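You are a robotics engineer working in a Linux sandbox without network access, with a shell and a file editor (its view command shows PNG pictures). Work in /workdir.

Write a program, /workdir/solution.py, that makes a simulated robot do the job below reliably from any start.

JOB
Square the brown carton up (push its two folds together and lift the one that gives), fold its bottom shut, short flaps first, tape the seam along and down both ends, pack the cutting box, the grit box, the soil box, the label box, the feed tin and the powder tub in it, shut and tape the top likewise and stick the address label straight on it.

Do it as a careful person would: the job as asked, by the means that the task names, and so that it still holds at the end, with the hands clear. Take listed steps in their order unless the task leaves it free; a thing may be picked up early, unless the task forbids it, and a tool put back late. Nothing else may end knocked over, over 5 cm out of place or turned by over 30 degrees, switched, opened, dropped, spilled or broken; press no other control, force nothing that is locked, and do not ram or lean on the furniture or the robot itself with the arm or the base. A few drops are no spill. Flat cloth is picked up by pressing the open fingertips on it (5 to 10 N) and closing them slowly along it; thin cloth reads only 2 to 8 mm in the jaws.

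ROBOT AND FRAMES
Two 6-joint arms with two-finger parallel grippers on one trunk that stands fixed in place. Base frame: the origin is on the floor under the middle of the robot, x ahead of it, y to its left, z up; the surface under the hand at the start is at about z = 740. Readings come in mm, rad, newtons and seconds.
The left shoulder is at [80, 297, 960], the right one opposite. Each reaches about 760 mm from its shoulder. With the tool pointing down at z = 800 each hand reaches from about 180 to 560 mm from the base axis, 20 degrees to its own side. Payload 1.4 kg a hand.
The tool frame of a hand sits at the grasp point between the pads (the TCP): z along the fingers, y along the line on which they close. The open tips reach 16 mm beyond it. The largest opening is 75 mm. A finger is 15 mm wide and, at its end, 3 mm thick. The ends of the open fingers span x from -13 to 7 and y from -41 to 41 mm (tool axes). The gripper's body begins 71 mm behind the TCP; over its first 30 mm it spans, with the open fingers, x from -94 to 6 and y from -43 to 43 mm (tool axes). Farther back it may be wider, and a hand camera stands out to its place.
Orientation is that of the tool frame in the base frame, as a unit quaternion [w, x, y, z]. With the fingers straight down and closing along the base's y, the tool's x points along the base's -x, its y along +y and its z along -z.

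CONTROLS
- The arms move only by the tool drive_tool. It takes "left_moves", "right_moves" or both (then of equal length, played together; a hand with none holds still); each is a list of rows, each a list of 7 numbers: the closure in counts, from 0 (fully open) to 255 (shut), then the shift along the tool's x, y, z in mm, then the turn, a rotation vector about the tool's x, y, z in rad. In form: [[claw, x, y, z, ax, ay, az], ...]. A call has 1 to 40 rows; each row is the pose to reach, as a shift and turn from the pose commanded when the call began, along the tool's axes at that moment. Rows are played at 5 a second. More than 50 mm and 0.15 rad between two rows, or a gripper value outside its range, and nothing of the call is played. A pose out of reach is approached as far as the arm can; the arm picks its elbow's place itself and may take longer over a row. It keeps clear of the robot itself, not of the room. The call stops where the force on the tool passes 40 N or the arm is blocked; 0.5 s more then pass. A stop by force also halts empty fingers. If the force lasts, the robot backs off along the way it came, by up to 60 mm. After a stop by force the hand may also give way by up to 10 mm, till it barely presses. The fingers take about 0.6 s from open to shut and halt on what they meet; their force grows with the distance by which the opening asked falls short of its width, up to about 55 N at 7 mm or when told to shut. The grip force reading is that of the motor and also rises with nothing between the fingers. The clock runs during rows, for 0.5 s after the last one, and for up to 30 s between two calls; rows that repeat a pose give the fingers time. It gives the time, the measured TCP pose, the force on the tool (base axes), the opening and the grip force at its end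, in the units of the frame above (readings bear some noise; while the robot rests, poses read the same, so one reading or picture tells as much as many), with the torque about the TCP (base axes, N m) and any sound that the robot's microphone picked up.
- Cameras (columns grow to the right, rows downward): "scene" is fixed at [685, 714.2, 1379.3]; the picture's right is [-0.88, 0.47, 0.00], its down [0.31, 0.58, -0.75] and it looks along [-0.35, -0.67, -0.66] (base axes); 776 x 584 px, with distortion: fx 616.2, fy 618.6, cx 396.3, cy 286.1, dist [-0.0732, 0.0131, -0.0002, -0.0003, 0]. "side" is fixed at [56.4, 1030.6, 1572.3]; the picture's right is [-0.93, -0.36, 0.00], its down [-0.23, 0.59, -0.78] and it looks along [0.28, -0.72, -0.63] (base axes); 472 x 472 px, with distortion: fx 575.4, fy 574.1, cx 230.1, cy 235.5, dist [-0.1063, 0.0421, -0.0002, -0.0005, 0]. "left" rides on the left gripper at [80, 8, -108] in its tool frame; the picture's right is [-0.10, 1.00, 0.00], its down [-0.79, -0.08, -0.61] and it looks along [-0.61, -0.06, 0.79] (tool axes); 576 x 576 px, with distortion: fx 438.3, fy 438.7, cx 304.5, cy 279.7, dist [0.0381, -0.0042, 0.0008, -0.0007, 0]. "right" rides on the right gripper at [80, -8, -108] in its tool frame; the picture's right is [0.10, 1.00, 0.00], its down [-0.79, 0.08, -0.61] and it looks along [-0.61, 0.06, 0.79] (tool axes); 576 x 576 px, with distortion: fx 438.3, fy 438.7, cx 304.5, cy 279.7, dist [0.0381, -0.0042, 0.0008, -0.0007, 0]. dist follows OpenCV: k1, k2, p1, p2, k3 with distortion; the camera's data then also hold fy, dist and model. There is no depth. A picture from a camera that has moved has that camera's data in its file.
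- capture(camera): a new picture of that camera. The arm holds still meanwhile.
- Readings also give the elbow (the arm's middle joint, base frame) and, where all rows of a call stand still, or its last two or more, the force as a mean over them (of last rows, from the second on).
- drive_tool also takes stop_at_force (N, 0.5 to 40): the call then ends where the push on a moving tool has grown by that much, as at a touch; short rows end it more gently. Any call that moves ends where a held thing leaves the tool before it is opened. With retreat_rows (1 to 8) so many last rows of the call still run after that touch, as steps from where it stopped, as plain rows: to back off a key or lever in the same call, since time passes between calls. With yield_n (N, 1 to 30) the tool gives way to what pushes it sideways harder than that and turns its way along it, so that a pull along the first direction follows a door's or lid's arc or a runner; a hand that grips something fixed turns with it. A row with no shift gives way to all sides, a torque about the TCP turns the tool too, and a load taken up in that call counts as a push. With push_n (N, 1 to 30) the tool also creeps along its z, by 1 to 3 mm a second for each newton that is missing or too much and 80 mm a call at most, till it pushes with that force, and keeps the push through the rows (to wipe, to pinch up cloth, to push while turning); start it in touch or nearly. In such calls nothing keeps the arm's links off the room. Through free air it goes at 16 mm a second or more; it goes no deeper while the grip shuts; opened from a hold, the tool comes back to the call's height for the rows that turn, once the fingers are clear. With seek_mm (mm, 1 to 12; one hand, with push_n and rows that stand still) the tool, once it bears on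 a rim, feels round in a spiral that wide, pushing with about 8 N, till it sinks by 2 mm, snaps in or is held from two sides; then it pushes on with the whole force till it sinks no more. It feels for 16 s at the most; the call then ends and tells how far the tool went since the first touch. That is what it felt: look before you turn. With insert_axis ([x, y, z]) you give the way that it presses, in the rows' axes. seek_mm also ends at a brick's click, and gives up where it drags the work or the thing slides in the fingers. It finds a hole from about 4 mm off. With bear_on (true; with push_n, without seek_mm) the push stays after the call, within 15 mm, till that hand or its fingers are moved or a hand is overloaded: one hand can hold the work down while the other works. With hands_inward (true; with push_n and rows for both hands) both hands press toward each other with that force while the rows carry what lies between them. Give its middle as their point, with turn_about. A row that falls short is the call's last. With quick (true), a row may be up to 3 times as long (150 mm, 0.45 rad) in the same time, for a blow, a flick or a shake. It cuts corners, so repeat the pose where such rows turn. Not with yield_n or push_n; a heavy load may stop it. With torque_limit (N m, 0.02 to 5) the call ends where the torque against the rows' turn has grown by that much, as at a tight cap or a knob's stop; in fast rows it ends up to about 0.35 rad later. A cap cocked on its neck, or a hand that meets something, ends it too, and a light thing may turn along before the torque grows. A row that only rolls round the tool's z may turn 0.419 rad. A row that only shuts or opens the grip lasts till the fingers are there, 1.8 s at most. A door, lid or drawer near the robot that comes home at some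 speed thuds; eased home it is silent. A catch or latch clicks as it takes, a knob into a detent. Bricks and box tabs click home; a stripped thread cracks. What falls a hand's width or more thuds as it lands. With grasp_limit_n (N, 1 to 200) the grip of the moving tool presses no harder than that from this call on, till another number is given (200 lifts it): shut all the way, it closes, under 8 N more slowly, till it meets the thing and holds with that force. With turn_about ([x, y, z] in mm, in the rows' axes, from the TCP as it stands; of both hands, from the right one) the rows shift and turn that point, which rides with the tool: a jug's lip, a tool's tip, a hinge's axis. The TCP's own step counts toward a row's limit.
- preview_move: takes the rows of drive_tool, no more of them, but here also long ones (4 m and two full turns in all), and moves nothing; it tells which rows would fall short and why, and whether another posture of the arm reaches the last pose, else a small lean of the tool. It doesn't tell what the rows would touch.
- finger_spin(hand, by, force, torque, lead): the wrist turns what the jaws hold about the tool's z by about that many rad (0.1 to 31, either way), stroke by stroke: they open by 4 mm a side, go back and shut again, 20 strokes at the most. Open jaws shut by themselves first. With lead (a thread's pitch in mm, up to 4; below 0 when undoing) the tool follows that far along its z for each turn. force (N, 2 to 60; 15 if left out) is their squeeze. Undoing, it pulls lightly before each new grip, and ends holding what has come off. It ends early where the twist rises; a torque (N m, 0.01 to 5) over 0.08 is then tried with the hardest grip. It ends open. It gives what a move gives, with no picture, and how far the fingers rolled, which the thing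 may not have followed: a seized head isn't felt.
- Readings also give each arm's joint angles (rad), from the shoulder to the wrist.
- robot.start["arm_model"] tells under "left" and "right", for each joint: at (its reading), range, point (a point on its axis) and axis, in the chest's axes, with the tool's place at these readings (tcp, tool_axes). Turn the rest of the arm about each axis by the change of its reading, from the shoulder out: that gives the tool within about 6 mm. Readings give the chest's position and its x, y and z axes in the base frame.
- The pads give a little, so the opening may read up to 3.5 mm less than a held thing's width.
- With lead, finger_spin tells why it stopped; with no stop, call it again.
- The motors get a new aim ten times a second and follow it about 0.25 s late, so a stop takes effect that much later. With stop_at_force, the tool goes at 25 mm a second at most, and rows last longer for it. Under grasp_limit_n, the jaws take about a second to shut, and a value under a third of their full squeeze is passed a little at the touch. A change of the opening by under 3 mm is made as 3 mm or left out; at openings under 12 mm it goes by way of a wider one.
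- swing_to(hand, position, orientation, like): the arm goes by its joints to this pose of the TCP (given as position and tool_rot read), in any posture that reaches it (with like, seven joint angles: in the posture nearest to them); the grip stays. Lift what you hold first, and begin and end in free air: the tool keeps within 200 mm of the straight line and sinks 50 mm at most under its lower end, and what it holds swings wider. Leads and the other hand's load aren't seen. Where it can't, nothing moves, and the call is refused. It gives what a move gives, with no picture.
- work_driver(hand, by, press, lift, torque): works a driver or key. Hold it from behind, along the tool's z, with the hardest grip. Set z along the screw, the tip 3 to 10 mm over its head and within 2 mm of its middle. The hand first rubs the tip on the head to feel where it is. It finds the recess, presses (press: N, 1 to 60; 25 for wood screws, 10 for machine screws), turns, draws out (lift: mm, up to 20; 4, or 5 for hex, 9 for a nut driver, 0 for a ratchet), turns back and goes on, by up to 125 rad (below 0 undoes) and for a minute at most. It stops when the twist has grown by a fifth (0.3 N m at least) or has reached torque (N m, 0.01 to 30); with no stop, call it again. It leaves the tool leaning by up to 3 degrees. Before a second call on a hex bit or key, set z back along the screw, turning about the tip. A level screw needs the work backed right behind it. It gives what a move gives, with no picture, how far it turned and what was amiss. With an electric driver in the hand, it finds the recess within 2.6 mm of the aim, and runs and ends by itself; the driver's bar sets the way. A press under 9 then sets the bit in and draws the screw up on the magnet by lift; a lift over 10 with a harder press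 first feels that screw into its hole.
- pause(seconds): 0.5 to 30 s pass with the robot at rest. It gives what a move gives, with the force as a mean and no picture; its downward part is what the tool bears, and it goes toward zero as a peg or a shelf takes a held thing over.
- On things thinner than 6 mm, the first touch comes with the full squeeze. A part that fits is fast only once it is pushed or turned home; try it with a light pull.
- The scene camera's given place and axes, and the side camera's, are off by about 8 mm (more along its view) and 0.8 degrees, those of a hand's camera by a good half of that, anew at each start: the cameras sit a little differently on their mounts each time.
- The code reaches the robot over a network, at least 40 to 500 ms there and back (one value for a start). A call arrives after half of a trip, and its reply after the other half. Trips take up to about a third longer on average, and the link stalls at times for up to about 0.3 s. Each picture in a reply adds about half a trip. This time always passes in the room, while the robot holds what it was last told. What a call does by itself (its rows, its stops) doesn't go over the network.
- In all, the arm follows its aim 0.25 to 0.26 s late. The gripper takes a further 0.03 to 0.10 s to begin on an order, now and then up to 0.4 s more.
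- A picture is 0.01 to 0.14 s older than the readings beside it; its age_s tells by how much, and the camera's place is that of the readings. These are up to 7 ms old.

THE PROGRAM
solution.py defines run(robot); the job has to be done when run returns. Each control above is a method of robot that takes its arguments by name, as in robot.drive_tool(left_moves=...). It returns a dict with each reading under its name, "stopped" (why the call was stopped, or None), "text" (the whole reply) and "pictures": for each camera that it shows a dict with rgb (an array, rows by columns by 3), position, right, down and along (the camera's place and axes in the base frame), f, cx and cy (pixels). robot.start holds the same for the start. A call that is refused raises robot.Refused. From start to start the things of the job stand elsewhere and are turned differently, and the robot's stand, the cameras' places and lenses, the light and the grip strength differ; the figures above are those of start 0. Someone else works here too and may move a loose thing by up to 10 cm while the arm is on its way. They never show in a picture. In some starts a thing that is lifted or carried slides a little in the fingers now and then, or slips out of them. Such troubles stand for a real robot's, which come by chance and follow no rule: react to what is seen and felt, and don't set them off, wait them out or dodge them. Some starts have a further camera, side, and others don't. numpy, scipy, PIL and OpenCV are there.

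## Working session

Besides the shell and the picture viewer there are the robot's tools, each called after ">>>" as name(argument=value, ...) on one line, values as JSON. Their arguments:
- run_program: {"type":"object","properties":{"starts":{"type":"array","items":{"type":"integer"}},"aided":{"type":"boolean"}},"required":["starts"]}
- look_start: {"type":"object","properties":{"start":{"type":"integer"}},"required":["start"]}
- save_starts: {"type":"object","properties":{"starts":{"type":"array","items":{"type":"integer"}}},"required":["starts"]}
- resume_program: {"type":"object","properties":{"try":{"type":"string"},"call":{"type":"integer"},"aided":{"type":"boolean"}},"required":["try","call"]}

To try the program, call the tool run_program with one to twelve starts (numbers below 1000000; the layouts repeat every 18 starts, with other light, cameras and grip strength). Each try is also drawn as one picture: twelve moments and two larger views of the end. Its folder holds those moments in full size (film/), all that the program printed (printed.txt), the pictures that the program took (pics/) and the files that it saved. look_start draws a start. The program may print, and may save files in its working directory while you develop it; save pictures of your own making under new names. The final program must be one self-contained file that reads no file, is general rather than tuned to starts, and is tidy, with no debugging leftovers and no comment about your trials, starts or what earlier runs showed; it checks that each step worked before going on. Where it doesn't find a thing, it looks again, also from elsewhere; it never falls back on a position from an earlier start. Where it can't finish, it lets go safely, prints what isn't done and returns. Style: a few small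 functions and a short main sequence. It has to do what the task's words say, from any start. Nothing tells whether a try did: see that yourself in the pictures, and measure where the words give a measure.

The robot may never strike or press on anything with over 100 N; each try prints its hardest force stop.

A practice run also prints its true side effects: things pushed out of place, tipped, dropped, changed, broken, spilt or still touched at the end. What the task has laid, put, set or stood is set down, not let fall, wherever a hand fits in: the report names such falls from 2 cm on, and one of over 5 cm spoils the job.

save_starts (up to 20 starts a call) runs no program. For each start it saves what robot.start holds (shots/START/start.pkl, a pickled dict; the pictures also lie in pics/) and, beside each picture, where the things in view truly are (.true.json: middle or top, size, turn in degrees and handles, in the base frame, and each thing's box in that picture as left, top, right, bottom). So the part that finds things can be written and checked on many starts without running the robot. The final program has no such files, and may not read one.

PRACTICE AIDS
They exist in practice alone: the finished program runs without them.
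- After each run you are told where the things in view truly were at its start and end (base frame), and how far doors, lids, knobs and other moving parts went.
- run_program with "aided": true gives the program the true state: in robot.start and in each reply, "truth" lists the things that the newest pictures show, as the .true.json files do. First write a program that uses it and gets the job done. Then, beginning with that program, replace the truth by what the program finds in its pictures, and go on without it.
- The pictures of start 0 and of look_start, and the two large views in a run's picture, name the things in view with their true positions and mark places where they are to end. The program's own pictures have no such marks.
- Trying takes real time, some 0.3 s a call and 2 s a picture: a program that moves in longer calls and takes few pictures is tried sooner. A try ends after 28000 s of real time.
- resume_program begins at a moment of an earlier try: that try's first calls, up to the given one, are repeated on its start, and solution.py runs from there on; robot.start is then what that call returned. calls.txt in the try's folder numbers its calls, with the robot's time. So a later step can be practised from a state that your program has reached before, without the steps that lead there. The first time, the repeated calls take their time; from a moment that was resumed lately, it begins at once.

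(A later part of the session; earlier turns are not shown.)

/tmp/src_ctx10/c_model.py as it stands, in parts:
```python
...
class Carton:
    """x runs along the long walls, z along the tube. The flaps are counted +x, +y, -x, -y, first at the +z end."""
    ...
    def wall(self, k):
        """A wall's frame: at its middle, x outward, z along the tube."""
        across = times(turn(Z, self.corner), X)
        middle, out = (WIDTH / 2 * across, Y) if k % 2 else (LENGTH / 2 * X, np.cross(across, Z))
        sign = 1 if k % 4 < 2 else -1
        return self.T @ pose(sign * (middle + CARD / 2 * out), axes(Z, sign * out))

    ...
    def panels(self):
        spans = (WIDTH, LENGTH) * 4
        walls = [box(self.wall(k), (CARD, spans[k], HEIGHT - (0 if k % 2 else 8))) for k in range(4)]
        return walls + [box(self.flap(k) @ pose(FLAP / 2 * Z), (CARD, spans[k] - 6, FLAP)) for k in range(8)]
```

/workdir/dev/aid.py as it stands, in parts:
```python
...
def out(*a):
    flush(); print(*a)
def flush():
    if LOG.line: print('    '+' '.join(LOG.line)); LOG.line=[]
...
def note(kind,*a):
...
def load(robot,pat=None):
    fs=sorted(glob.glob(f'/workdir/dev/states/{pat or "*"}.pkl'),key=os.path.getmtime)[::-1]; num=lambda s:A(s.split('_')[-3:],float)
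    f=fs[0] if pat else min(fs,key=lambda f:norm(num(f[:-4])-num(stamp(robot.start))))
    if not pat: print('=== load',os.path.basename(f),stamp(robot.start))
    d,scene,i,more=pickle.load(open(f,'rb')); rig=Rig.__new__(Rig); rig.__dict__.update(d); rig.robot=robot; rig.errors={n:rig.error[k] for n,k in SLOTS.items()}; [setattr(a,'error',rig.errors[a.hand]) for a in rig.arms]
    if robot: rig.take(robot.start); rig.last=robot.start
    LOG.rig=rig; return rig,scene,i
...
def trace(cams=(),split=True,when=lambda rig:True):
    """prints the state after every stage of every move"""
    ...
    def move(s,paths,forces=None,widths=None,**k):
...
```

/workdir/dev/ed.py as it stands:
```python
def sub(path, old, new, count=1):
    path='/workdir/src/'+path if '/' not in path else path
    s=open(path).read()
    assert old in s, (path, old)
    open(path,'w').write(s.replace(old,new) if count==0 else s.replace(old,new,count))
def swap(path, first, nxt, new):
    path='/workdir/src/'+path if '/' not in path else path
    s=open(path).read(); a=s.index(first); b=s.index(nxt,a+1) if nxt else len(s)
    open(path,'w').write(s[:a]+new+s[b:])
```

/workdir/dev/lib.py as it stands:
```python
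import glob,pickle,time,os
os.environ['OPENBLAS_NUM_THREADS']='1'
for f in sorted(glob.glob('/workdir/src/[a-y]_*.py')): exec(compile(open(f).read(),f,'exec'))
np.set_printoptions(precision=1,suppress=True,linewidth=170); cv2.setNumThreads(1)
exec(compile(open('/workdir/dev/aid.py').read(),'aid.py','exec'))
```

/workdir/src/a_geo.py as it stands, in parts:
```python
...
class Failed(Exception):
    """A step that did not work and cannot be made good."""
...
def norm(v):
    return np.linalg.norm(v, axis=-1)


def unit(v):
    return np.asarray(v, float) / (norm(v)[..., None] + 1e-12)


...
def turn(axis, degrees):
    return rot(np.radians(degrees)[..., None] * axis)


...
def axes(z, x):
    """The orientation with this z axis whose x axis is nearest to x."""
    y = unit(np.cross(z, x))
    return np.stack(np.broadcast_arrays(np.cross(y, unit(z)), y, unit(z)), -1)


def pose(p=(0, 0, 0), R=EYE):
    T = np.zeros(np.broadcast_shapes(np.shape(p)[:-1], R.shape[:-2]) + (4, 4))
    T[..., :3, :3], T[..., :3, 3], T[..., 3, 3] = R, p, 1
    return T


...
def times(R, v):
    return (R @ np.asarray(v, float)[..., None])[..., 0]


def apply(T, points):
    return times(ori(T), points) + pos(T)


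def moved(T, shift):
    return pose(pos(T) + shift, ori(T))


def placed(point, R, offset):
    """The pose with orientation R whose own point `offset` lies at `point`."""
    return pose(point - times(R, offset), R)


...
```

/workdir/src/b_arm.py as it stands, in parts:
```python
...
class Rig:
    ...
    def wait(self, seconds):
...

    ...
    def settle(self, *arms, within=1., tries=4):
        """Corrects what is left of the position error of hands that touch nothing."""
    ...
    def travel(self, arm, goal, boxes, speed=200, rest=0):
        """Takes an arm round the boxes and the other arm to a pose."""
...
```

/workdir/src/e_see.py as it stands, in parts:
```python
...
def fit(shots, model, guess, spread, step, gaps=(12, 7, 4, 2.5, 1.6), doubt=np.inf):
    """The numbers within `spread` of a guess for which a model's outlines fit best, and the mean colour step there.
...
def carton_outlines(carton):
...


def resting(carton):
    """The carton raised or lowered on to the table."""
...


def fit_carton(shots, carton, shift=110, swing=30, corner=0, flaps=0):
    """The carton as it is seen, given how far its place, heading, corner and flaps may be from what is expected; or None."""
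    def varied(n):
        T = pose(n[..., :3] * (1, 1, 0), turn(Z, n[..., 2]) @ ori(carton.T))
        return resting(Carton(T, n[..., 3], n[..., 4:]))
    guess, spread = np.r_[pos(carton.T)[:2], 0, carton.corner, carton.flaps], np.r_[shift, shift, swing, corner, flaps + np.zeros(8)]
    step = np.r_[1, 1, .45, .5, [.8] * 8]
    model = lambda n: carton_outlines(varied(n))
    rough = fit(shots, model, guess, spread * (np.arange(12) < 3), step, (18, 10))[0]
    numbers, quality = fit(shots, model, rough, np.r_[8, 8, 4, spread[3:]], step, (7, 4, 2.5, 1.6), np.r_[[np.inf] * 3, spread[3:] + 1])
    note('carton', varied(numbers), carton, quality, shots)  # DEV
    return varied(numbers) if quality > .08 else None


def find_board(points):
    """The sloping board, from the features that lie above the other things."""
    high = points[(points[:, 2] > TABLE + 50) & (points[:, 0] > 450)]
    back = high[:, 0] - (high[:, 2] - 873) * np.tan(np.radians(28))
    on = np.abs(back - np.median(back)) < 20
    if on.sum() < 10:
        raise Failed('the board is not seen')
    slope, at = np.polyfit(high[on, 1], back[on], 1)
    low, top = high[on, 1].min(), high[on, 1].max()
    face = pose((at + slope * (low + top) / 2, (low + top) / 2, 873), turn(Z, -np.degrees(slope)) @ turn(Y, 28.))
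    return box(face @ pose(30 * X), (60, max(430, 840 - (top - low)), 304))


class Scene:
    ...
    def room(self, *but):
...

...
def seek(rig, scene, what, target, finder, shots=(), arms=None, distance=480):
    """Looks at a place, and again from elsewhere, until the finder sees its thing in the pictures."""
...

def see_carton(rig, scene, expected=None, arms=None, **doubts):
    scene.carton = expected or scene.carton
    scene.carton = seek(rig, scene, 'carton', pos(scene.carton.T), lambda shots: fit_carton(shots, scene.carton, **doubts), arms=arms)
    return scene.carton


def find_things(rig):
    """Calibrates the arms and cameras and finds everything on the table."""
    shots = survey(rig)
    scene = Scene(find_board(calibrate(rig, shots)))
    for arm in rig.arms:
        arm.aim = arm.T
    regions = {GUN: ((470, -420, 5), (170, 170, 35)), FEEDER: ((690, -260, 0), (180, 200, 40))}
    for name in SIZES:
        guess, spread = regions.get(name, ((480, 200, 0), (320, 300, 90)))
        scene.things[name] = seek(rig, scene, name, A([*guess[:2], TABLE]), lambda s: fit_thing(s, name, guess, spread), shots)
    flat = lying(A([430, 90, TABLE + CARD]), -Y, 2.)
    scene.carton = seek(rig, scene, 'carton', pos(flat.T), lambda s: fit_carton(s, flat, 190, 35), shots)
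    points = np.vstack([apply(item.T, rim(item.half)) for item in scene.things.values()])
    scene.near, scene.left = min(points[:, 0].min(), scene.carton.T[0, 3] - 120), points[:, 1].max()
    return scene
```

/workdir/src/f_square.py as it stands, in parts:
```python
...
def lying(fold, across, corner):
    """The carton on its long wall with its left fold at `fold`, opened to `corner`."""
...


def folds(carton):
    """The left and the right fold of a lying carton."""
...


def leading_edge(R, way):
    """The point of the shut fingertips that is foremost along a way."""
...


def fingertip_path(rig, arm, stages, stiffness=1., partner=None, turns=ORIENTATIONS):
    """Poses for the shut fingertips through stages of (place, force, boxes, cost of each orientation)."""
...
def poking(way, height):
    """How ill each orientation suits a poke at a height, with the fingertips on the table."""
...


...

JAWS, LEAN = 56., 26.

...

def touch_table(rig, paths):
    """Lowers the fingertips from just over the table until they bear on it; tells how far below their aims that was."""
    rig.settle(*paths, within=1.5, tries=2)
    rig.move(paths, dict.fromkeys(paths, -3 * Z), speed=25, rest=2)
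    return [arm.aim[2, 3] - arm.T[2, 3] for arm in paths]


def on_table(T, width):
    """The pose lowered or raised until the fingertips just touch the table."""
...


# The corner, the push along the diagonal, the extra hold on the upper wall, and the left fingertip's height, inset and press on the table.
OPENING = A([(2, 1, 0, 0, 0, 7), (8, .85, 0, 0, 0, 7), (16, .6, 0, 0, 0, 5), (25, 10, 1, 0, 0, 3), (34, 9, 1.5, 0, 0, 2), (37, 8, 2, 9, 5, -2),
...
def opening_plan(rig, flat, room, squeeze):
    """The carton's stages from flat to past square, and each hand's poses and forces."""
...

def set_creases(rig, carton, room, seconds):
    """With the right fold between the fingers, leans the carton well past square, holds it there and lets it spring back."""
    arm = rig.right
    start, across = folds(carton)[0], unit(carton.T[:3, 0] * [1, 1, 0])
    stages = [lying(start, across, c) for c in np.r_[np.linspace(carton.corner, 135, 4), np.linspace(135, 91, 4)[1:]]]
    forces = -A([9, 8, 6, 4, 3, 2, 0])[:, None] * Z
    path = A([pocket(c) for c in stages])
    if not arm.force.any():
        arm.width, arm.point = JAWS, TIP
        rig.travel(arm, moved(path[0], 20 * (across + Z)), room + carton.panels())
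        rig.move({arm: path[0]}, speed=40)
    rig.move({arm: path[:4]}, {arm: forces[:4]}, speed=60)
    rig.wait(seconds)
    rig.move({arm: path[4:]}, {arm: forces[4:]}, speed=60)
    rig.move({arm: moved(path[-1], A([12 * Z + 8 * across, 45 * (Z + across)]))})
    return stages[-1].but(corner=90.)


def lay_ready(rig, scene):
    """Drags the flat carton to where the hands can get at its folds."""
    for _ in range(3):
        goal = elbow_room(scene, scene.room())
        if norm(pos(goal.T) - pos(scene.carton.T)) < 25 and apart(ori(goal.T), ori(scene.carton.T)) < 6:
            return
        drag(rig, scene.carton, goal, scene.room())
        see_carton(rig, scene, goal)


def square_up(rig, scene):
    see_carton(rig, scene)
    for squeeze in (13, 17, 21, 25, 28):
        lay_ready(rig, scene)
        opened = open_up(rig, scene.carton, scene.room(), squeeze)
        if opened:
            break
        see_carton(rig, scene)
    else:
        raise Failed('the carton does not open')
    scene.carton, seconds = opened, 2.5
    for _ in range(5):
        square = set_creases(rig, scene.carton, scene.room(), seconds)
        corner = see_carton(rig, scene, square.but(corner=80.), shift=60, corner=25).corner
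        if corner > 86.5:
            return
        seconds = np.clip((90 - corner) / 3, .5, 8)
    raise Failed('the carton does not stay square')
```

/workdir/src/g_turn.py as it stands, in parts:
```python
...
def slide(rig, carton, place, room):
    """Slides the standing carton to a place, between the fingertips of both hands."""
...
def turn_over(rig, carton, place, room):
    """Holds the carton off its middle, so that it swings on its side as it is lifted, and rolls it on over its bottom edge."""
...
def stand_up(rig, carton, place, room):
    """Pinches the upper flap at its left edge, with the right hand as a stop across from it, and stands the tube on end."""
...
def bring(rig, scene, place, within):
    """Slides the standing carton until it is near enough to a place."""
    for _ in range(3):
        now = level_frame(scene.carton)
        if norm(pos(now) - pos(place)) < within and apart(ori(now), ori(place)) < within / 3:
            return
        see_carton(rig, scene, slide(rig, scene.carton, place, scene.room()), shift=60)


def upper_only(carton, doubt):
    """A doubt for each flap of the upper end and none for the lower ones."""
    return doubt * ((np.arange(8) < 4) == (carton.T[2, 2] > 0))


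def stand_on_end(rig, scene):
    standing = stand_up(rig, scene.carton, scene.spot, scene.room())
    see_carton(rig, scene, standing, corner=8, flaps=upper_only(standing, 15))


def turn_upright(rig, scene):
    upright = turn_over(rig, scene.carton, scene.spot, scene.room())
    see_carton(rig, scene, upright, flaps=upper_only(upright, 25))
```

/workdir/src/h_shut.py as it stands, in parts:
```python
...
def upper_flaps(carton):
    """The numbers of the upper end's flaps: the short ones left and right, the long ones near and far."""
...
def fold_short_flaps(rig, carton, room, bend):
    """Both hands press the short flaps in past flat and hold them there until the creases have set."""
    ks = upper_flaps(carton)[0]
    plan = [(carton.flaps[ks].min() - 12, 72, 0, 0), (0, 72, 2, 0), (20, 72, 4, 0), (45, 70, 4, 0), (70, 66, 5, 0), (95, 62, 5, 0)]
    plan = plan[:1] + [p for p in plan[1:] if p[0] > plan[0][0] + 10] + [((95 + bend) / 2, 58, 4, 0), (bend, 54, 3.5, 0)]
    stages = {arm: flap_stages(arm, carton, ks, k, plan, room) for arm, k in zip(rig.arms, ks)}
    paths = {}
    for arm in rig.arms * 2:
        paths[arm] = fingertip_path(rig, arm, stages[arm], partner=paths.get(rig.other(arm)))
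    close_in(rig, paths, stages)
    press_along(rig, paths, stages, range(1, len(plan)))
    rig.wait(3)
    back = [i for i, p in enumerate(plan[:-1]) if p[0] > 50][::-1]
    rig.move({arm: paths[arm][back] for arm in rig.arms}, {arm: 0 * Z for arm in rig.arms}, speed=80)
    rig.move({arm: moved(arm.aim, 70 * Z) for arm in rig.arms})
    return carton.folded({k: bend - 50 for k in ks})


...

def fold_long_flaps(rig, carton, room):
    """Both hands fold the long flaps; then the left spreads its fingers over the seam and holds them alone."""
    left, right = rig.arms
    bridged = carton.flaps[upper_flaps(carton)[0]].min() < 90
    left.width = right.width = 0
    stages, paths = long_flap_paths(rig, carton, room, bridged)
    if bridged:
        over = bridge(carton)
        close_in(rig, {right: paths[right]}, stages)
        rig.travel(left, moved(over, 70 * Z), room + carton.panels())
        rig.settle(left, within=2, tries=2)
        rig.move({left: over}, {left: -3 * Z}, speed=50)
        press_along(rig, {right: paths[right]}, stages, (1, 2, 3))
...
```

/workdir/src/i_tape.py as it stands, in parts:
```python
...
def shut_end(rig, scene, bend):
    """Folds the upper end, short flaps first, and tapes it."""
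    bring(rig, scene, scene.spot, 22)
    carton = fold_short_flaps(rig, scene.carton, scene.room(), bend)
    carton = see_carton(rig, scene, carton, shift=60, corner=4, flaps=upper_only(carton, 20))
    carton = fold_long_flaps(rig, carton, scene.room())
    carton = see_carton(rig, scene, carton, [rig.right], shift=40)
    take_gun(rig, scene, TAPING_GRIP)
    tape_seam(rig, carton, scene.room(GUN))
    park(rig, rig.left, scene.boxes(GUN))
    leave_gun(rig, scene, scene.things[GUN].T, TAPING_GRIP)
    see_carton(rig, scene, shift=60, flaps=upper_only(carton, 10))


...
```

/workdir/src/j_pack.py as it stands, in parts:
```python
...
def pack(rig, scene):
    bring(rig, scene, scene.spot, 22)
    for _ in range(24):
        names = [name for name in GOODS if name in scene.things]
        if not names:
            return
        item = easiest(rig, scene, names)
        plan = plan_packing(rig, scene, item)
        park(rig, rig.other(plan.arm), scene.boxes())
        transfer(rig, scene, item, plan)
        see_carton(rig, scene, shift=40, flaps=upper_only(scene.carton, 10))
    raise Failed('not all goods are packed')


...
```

>>> resume_program(try="091_start1", call=123, aided=true)

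```text
start 1: the program ran to its end; ended at 265 s after 41 calls; force stops 0; side effects: pk carton back is still touched; pk carton right is still touched; picture: runs/092_start1/film.png
truly, at the start (base frame, mm): brown carton middle [340.0, 21.0, 742.0], turned -86.0 degrees; cutting box middle [280.0, 230.0, 760.0], turned -137.0 degrees; brown carton inside top [295.0, 18.0, 828.0], turned -86.0 degrees; grit box middle [399.0, 218.0, 759.0], turned 176.0 degrees; soil box middle [258.0, 367.0, 760.0], turned 91.0 degrees; label box middle [406.0, 402.0, 752.0], turned 10.0 degrees; feed tin middle [525.0, 59.0, 759.0], turned 119.0 degrees; powder tub middle [551.0, -21.0, 760.0], turned -118.0 degrees; address label middle [698.0, -201.0, 815.0], turned -100.0 degrees; brown carton front bottom flap middle [246.0, 15.0, 742.0], turned to 0.0 degrees (shut 90.0, open 0.0); brown carton left bottom flap middle [248.0, 50.0, 749.0], turned to 0.0 degrees (shut 90.0, open 0.0); brown carton left wall middle [337.0, 56.0, 749.0], turned to 2.0 degrees (shut 90.0, open 0.0); brown carton back bottom flap middle [257.0, -155.0, 752.0], turned to 0.0 degrees (shut 90.0, open 0.0); brown carton back wall middle [350.0, -149.0, 752.0], turned to 178.0 degrees (shut 90.0, open 0.0); brown carton right bottom flap middle [263.0, -190.0, 745.0], turned to -0.0 degrees (shut 90.0, open 0.0); brown carton right wall middle [353.0, -184.0, 745.0], turned to 2.0 degrees (shut 90.0, open 0.0)
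truly, at the end (base frame, mm): cutting box middle [280.0, 230.0, 760.0], turned -137.0 degrees; brown carton inside top [327.0, 22.0, 876.0], turned -89.0 degrees; grit box middle [399.0, 218.0, 759.0], turned 176.0 degrees; soil box middle [258.0, 367.0, 760.0], turned 91.0 degrees; label box middle [406.0, 402.0, 752.0], turned 10.0 degrees; feed tin middle [561.0, 61.0, 759.0], turned 119.0 degrees; powder tub middle [544.0, 143.0, 760.0], turned -20.0 degrees; address label middle [698.0, -201.0, 815.0], turned -100.0 degrees; brown carton right wall middle [376.0, -197.0, 904.0], turned to 2.0 degrees (shut 90.0, open 0.0); brown carton back wall middle [375.0, -163.0, 893.0], turned to 178.0 degrees (shut 90.0, open 0.0); brown carton right bottom flap middle [286.0, -198.0, 904.0], turned to -0.0 degrees (shut 90.0, open 0.0); brown carton right top flap middle [466.0, -195.0, 904.0], turned to -0.0 degrees (shut 90.0, open 0.0); brown carton back bottom flap middle [281.0, -165.0, 893.0], turned to 0.0 degrees (shut 90.0, open 0.0); brown carton back top flap middle [469.0, -161.0, 893.0], turned to 0.0 degrees (shut 90.0, open 0.0); brown carton left wall middle [372.0, 14.0, 789.0], turned to 2.0 degrees (shut 90.0, open 0.0); brown carton left bottom flap middle [282.0, 12.0, 789.0], turned to -0.0 degrees (shut 90.0, open 0.0)
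truly, parts that move: brown carton front bottom flap turns from 90 (shut) to 0 (open) degrees: 0 at the start, 0 to 0.1 on the way, 0.1 at the end; brown carton left bottom flap turns from 90 (shut) to 0 (open) degrees: 0 at the start, -0.1 to 0 on the way, -0 at the end; brown carton left wall turns from 90 (shut) to 0 (open) degrees: 2 at the start, 2 to 2 on the way, 2 at the end; brown carton back bottom flap turns from 90 (shut) to 0 (open) degrees: 0 at the start, 0 to 0 on the way, 0 at the end; brown carton back wall turns from 90 (shut) to 0 (open) degrees: 178 at the start, 178 to 178 on the way, 178 at the end; brown carton right bottom flap turns from 90 (shut) to 0 (open) degrees: -0 at the start, -0 to -0 on the way, -0 at the end; brown carton right wall turns from 90 (shut) to 0 (open) degrees: 2 at the start, 2 to 2 on the way, 2 at the end; brown carton left top flap turns from 90 (shut) to 0 (open) degrees: 0 at the start, 0 to 0.1 on the way, 0.1 at the end
```

```bash
cd /workdir; cat dev/log*.txt | cut -c1-200
```

```text
=== load 01-5940_1_123_223.20_254.9_216.7.pkl 223.20_254.7_216.6
squeeze 11
370 -121 756 h90 k2 [135] l 364 80 743 e-5 2 0 r1 F-1 12 9 w0 | r 369 -300 773 e-1 3 -1 r1 F0 -9 -1 w56
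371 -121 765 h90 k2 [138] l 364 80 743 e-5 3 0 r1 F-2 9 8 w0 | r 371 -297 792 e1 -1 -3 r0 F0 -7 -2 w56
373 -120 795 h91 k2 [141] l 365 80 743 e-5 2 0 r1 F-1 12 2 w0 | r 379 -287 813 e9 -3 0 r2 F2 -12 0 w57
372 -117 806 h91 k2 [144] l 364 75 744 e-5 -2 1 r1 F-1 10 1 w0 | r 373 -262 835 e4 6 5 r3 F1 -10 2 w57
    [span 407 -33 -1 -3]
374 -114 810 h90 k2 [147] l 366 77 744 e-3 5 -8 r2 F-5 8 -2 w0 | r 373 -256 842 e3 8 4 r3 F0 -10 2 w57
373 -127 822 h89 k2 [150] l 370 59 744 e0 9 -10 r3 F-4 10 0 w0 | r 369 -261 859 e-1 8 2 r3 F0 -7 2 w56
374 -142 836 h90 k2 [153] l 370 37 744 e0 13 -12 r3 F-3 10 0 w0 | r 370 -267 879 e1 3 -1 r1 F-1 -6 2 w57
374 -162 845 h89 k2 [156] l 371 11 744 e1 22 -15 r5 F-4 15 3 w0 | r 369 -279 892 e0 -5 -5 r1 F1 -8 3 w57
372 -155 856 h88 k2 [159] l 371 12 745 e2 19 -16 r5 F4 6 -3 w0 | r 369 -267 908 e-1 -32 2 r4 F2 -19 14 w58
371 -147 861 h88 k2 [162] l 371 17 744 e1 20 -17 r4 F2 7 0 w0 | r 368 -255 916 e-2 -51 13 r6 F0 -26 23 w59
```

```bash
cd /workdir/dev; python - <<'EOF'
from ed import *
swap('f_square.py','JAWS, LEAN = 56., 26.','def touch_table','''JAWS = 58.


def pocket(carton):
    """The right hand's pose at the right fold: one pad behind it and, once it has risen, the other fingertip on the upper wall."""
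    across, corner = carton.T[:3, 0], carton.corner
    lean = np.interp(corner, (45, 80), (18, 25))
    drop = np.interp(corner, (6, 22), (9, JAWS * sin(lean)))
    back = np.tan(np.radians(min(lean, 90 - corner)))
    tip = folds(carton)[1] + (CARD - drop) * Z + (CARD * sin(corner) - drop * back) * across
    return placed(tip, axes(-sin(lean) * across - cos(lean) * Z, np.cross(across, Z)), (-1, -JAWS / 2, 16))


''')
swap('f_square.py','# The corner, the push along','def set_creases','''def opening_plan(rig, carton, room, squeeze):
    """The carton's stages from its present corner to past square, and each hand's poses and forces."""
    left, right = rig.arms
    across, steps = carton.T[:3, 0], A([2, 6, 11, 20, 34, 48, 62, 75, 88, 100])
    corners = np.r_[carton.corner, steps[steps > carton.corner + 3]]
    stages = [lying(folds(carton)[0] - 5 * across, across, c) for c in corners]
    near, far = np.moveaxis(A([folds(c) for c in stages]), 1, 0)
    push, hold = (np.interp(corners, steps, table)[:, None] for table in
                  ((squeeze, squeeze, 16, 11, 9, 7, 6, 5, 4, 3), (0, 0, 0, 0, 1, 2, 3, 4, 5, 7)))
    push = push * unit(near - far) - hold * times(turn(-np.cross(Z, across), corners), across)
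    resist = -(push @ across)[:, None] * across - np.interp(corners, (11, 34), (7, 3))[:, None] * Z
    stop = fingertip_path(rig, left, [(near[0], resist[0], room + stages[k].panels(), poking(across, 3.5)) for k in (0, -1)], 1000)[0]
    left.width, left.point, right.width, right.point = 0, leading_edge(ori(stop), across), JAWS, TIP
    lifted = A([pocket(c) for c in stages])
    lifted[0] = on_table(lifted[0], JAWS) if carton.corner < 4 else lifted[0]
    return stages, {left: A([on_table(stop, 0)] * len(stages)), right: lifted}, {left: resist, right: push}


def at_stage(table, index):
    return {arm: rows[index] for arm, rows in table.items()}


def meet_folds(rig, carton, paths, boxes):
    """Sets the fingertips down beside both folds and brings them in touch; corrects the paths by where the table is felt."""
    left, right = rig.arms
    across = carton.T[:3, 0]
    downs = {left: moved(paths[left][0], -3 * across), right: moved(paths[right][0], 14 * across)}
    for arm, T in downs.items():
        rig.travel(arm, moved(T, 30 * Z), boxes)
    rig.move({arm: moved(T, 9 * Z) for arm, T in downs.items()}, speed=60)
    low = rig.arms if carton.corner < 4 else [left]
    for arm, depth in zip(low, touch_table(rig, {arm: moved(downs[arm], -2 * Z) for arm in low})):
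        paths[arm] = moved(paths[arm], (-2 - depth + 1.5 * (arm is right)) * Z)
    rig.move({right: moved(paths[right][0], 13 * across)}, {right: 0 * Z}, speed=20)
    rig.settle(right, tries=2)
    rig.move(at_stage(paths, 0), {left: 2 * across - 3 * Z, right: -2 * across}, speed=25)


def shove(rig, carton, distance):
    """While the right hand holds the carton open, the left comes off the table and pushes it to the right."""
    left, right = rig.arms
    across = carton.T[:3, 0]
    steps = A([(-12, 1), (-16, 22), (-6, 22), (distance - 6, 22)])
    rig.move({right: right.aim, left: left.aim}, {right: -8 * Z, left: 0 * Z})
    rig.move({left: moved(left.aim, steps[:, :1] * across + steps[:, 1:] * Z), right: moved(right.aim, A([[0], [0], [0], [distance]]) * across)},
             {left: A([[0], [0], [0], [3]]) * across}, speed=50)
    rig.move({left: moved(left.aim, 30 * Z - 50 * across), right: right.aim}, {left: 0 * Z, right: -10 * Z - across}, speed=70)
    return carton.but(T=moved(carton.T, distance * across))


def open_up(rig, carton, room, squeeze):
    """Pushes the folds together and lifts the right one until the carton is past square. Gives None if it does not follow."""
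    left, right = rig.arms
    stages, paths, forces = opening_plan(rig, carton, room, squeeze)
    across, done = carton.T[:3, 0], 0
    meet_folds(rig, carton, paths, room + carton.panels())
    for corner in (carton.corner, 34, 62, 88, 100):
        upto = sum(c.corner <= corner for c in stages)
        if upto > done:
            stopped = rig.move(at_stage(paths, slice(done, upto)), at_stage(forces, slice(done, upto)), speed=30 if corner < 40 else 50)
            ahead, done = (apply(right.T, TIP) - apply(right.aim, TIP)) @ unit(forces[right][upto - 1]), upto
            note('ahead', corner, ahead)  # DEV
            if stopped or abs(ahead) > 26:
                if ahead < 0:
                    rig.move(at_stage(paths, np.arange(done)[::-1]), {arm: 5 * unit(f[0]) for arm, f in forces.items()}, speed=60)
                rig.move({arm: moved(arm.aim, A([[0], [50]]) * Z - 20 * arm.side * across) for arm in rig.arms}, dict.fromkeys(rig.arms, 0 * Z), speed=60)
                return None
    opened = shove(rig, stages[-1], np.clip(stages[-1].T[1, 3] + 125, 0, 120))
    rig.travel(left, moved(left.aim, 130 * Z - 110 * across - 40 * X), room + opened.panels())
    return opened


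''')
swap('f_square.py','def square_up',None,'''def see_lying(rig, scene, likely):
    """The lying carton, whether it has stayed open or sunk back."""
    fold, across = folds(scene.carton)[0], scene.carton.T[:3, 0]
    return see_carton(rig, scene, [likely, lying(fold, across, 10.), lying(fold, across, 45.)], corner=20)


def square_up(rig, scene):
    see_carton(rig, scene)
    for squeeze in (20, 24, 27, 27, 30, 30, 30):
        carton = scene.carton
        if carton.corner < 4:
            lay_ready(rig, scene)
        opened = carton if carton.corner > 79 else open_up(rig, scene.carton, scene.room(), squeeze)
        if opened:
            scene.carton = set_creases(rig, opened, scene.room(), np.clip((90 - carton.corner) / 3, .5, 4))
        if see_lying(rig, scene, scene.carton.but(corner=85.) if opened else scene.carton).corner > 86:
            return
    raise Failed('the carton does not stay square')
''')
swap('e_see.py','def fit_carton','def find_board','''def fit_carton(shots, cartons, shift=110, swing=30, corner=0, flaps=0):
    """The carton as it is seen, given the states it may be in and how far its place, heading, corner and flaps may differ; or None."""
    def attempt(carton):
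        def varied(n):
            T = pose(n[..., :3] * (1, 1, 0), turn(Z, n[..., 2]) @ ori(carton.T))
            return resting(Carton(T, np.maximum(2, n[..., 3]), n[..., 4:]))

        def model(n):
            return carton_outlines(varied(n))
        upper = (np.arange(8) < 4) == (carton.T[2, 2] > 0)
        guess, spread = np.r_[pos(carton.T)[:2], 0, carton.corner, carton.flaps], np.r_[shift, shift, swing, corner, flaps * upper]
        step = np.r_[1, 1, .45, .5, [.8] * 8]
        rough = fit(shots, model, guess, spread * (np.arange(12) < 3), step, (18, 10))[0]
        numbers, quality = fit(shots, model, rough, np.r_[8 + corner, 8 + corner, 4, spread[3:]], step, (7, 4, 2.5, 1.6),
                               np.r_[[np.inf] * 3, spread[3:] + 1])
        return varied(numbers), quality
    found, quality = max(map(attempt, cartons), key=lambda result: result[1])
    note('carton', found, cartons[0], quality, shots)  # DEV
    return found if quality > .06 else None


''')
swap('e_see.py','def see_carton','def find_things','''def see_carton(rig, scene, expected=None, arms=None, **doubts):
    """Finds the carton anew; the first of the expected states is the likely one."""
    expected = expected or [scene.carton]
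    scene.carton = expected[0]
    scene.carton = seek(rig, scene, 'carton', pos(scene.carton.T), lambda shots: fit_carton(shots, expected, **doubts), arms=arms)
    return scene.carton


''')
sub('e_see.py','fit_carton(s, flat, 190, 35)','fit_carton(s, [flat], 190, 35)')
sub('f_square.py','see_carton(rig, scene, goal)','see_carton(rig, scene, [goal])')
sub('g_turn.py','see_carton(rig, scene, slide(rig, scene.carton, place, scene.room()), shift=60)','see_carton(rig, scene, [slide(rig, scene.carton, place, scene.room())], shift=60)')
swap('g_turn.py','def upper_only',None,'''def stand_on_end(rig, scene):
    see_carton(rig, scene, [stand_up(rig, scene.carton, scene.spot, scene.room())], corner=8, flaps=15)


def turn_upright(rig, scene):
    see_carton(rig, scene, [turn_over(rig, scene.carton, scene.spot, scene.room())], flaps=25)
''')
sub('i_tape.py','see_carton(rig, scene, carton, shift=60, corner=4, flaps=upper_only(carton, 20))','see_carton(rig, scene, [carton], shift=60, corner=4, flaps=20)')
sub('i_tape.py','see_carton(rig, scene, carton, [rig.right], shift=40)','see_carton(rig, scene, [carton], [rig.right], shift=40)')
sub('i_tape.py','flaps=upper_only(carton, 10)','flaps=10')
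sub('i_tape.py','fold_long_flaps(rig, carton, scene.room())','fold_long_flaps(rig, carton, scene.room(), bool(scene.packed))')
sub('j_pack.py','flaps=upper_only(scene.carton, 10)','flaps=10')
sub('h_shut.py','def fold_long_flaps(rig, carton, room):','def fold_long_flaps(rig, carton, room, bridged):')
sub('h_shut.py','    bridged = carton.flaps[upper_flaps(carton)[0]].min() < 90\n','')
sub('h_shut.py','rig.wait(3)','rig.wait(5)')
EOF
cat > exp.py <<'EOF'
from lib import *
def run(robot):
    rig,scene,i=load(robot)
    trace([],when=lambda r:norm(r.left.force)>3 or norm(r.right.force)>4)
    for sq in (19,23,27):
        out('squeeze',sq)
        o=open_up(rig,scene.carton,scene.room(),sq)
        if o: break
        see_lying(rig,scene,scene.carton)
    scene.carton=set_creases(rig,o,scene.room(),4); see_lying(rig,scene,scene.carton)
    flush()
EOF
rm -f log* ../pics/a.png; python -c "
from lib import *
a=-Y; print(times(turn(-np.cross(Z,a),A([30.])),a))"
```

```text
[[ 0.  -0.9  0.5]]
```

>>> resume_program(try="091_start1", call=123, aided=true)

```text
start 1: the program ran to its end; ended at 301 s after 80 calls; force stops 0; side effects: none; picture: runs/093_start1/film.png
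truly, at the start (base frame, mm): brown carton middle [340.0, 21.0, 742.0], turned -86.0 degrees; cutting box middle [280.0, 230.0, 760.0], turned -137.0 degrees; brown carton inside top [295.0, 18.0, 828.0], turned -86.0 degrees; grit box middle [399.0, 218.0, 759.0], turned 176.0 degrees; soil box middle [258.0, 367.0, 760.0], turned 91.0 degrees; label box middle [406.0, 402.0, 752.0], turned 10.0 degrees; feed tin middle [525.0, 59.0, 759.0], turned 119.0 degrees; powder tub middle [551.0, -21.0, 760.0], turned -118.0 degrees; address label middle [698.0, -201.0, 815.0], turned -100.0 degrees; brown carton front bottom flap middle [246.0, 15.0, 742.0], turned to 0.0 degrees (shut 90.0, open 0.0); brown carton left bottom flap middle [248.0, 50.0, 749.0], turned to 0.0 degrees (shut 90.0, open 0.0); brown carton left wall middle [337.0, 56.0, 749.0], turned to 2.0 degrees (shut 90.0, open 0.0); brown carton back bottom flap middle [257.0, -155.0, 752.0], turned to 0.0 degrees (shut 90.0, open 0.0); brown carton back wall middle [350.0, -149.0, 752.0], turned to 178.0 degrees (shut 90.0, open 0.0); brown carton right bottom flap middle [263.0, -190.0, 745.0], turned to -0.0 degrees (shut 90.0, open 0.0); brown carton right wall middle [353.0, -184.0, 745.0], turned to 2.0 degrees (shut 90.0, open 0.0)
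truly, at the end (base frame, mm): brown carton middle [373.0, -148.0, 742.0], turned -90.0 degrees; cutting box middle [280.0, 230.0, 760.0], turned -137.0 degrees; grit box middle [399.0, 218.0, 759.0], turned 176.0 degrees; soil box middle [258.0, 367.0, 760.0], turned 91.0 degrees; label box middle [406.0, 402.0, 752.0], turned 10.0 degrees; feed tin middle [561.0, 61.0, 759.0], turned 119.0 degrees; powder tub middle [544.0, 143.0, 760.0], turned -20.0 degrees; address label middle [698.0, -201.0, 815.0], turned -100.0 degrees; brown carton back bottom flap middle [279.0, -145.0, 915.0], turned to 0.0 degrees (shut 90.0, open 0.0); brown carton back wall middle [373.0, -145.0, 915.0], turned to 89.1 degrees (shut 90.0, open 0.0); brown carton right bottom flap middle [282.0, -268.0, 829.0], turned to -0.0 degrees (shut 90.0, open 0.0); brown carton left bottom flap middle [283.0, -25.0, 829.0], turned to 0.0 degrees (shut 90.0, open 0.0); brown carton left wall middle [373.0, -25.0, 829.0], turned to 90.9 degrees (shut 90.0, open 0.0); brown carton right wall middle [372.0, -269.0, 829.0], turned to 90.9 degrees (shut 90.0, open 0.0); brown carton back top flap middle [466.0, -146.0, 915.0], turned to 0.0 degrees (shut 90.0, open 0.0); brown carton left top flap middle [463.0, -25.0, 829.0], turned to 0.0 degrees (shut 90.0, open 0.0)
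truly, parts that move: brown carton front bottom flap turns from 90 (shut) to 0 (open) degrees: 0 at the start, 0 to 0.2 on the way, 0.2 at the end; brown carton left bottom flap turns from 90 (shut) to 0 (open) degrees: 0 at the start, 0 to 0 on the way, 0 at the end; brown carton left wall turns from 90 (shut) to 0 (open) degrees: 2 at the start, 2 to 112 on the way, 90.9 at the end; brown carton back bottom flap turns from 90 (shut) to 0 (open) degrees: 0 at the start, 0 to 0 on the way, 0 at the end; brown carton back wall turns from 90 (shut) to 0 (open) degrees: 178 at the start, 45 to 178 on the way, 89.1 at the end; brown carton right bottom flap turns from 90 (shut) to 0 (open) degrees: -0 at the start, -0 to -0 on the way, -0 at the end; brown carton right wall turns from 90 (shut) to 0 (open) degrees: 2 at the start, 2 to 135 on the way, 90.9 at the end; brown carton left top flap turns from 90 (shut) to 0 (open) degrees: 0 at the start, 0 to 0 on the way, 0 at the end
```

```bash
cd /workdir; cat dev/log*.txt | cut -c1-200
```

```text
=== load 01-5940_1_123_223.20_254.9_216.7.pkl 223.20_254.7_216.6
squeeze 19
369 -125 747 h90 k2 [136] l 372 76 743 e4 -1 -1 r1 F0 17 6 w0 | r 368 -301 752 e-1 1 0 r0 F2 -20 -1 w59
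    [ahead 2 1]
370 -125 753 h90 k2 [139] l 372 76 743 e3 -1 -1 r1 F0 17 6 w0 | r 370 -302 764 e0 0 -3 r0 F0 -17 0 w59
371 -124 760 h90 k2 [142] l 372 76 743 e4 -1 -1 r1 F0 16 5 w0 | r 372 -301 776 e2 -2 -2 r0 F2 -18 -2 w59
372 -123 770 h91 k2 [145] l 372 77 743 e3 0 -1 r1 F-1 10 5 w0 | r 374 -298 797 e4 -7 -3 r1 F-1 -12 -1 w59
373 -120 787 h91 k2 [148] l 372 77 743 e4 0 -1 r1 F-1 10 1 w0 | r 376 -290 830 e7 -18 -5 r4 F2 -14 0 w59
    [ahead 34 -16]
375 -115 803 h91 k2 [151] l 372 78 743 e3 1 0 r1 F-3 9 3 w0 | r 381 -280 860 e11 -35 -6 r8 F3 -16 3 w59
373 -77 822 h91 k67 [154] l 372 78 743 e4 1 0 r1 F0 3 -1 w0 | r 377 -208 890 e7 3 1 r2 F-1 -4 1 w58
    [ahead 62 1]
372 -63 827 h91 k77 [157] l 372 75 744 e4 -2 0 r1 F1 4 3 w0 | r 375 -175 902 e6 2 0 r1 F2 -4 5 w58
372 -44 830 h91 k90 [160] l 372 75 744 e4 -2 0 r1 F1 2 2 w0 | r 374 -142 906 e5 3 0 r1 F-3 -3 4 w58
    [ahead 88 2]
372 -28 829 h91 k101 [163] l 373 76 744 e4 -1 0 r1 F-2 -1 2 w0 | r 373 -114 904 e4 1 -1 r1 F-1 0 7 w58
    [ahead 100 1]
372 -28 829 h91 k101 [166] r 374 -114 904 e4 1 -1 r1 F0 0 8 w58 | l 374 77 744 e5 0 0 r1 F-1 -1 0 w0
372 -28 827 h91 k101 [169] l 367 90 744 e-2 1 -1 r0 F-2 0 0 w0 | r 373 -114 903 e4 1 -1 r1 F-1 -1 7 w58
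372 -28 827 h91 k101 [172] l 365 94 763 e-3 1 -3 r1 F2 -1 -2 w0 | r 373 -114 903 e4 1 -1 r1 F0 0 7 w58
372 -28 827 h91 k101 [175] l 367 85 763 e-2 2 -2 r0 F0 1 0 w0 | r 373 -114 903 e4 1 -1 r1 F0 0 8 w58
368 -122 828 h90 k100 [178] l 366 -12 763 e-3 1 -3 r1 F-3 4 0 w0 | r 370 -210 903 e0 1 -1 r1 F0 0 6 w58
368 -122 828 h90 k100 [181] l 367 37 794 e-1 1 -2 r0 F4 -2 -3 w0 | r 369 -210 903 e0 1 -2 r1 F-1 0 7 w58
368 -122 827 h90 k100 [185] r 370 -210 902 e0 1 0 r1 F1 0 10 w58
368 -105 822 h90 k112 [188] r 369 -180 893 e0 3 0 r1 F0 0 7 w58
368 -89 813 h90 k124 [191] r 369 -155 875 e0 5 -1 r1 F2 1 5 w58
368 -85 803 h90 k135 [194] r 368 -145 856 e-1 -4 1 r1 F-1 -2 7 w58
  c203 at 367 -146 h90 k91 f[0 0 0 0 0 0 0 0] | guess 3 7 0 r0 | seen 1 -4 0 r0 k1 q12/4
```

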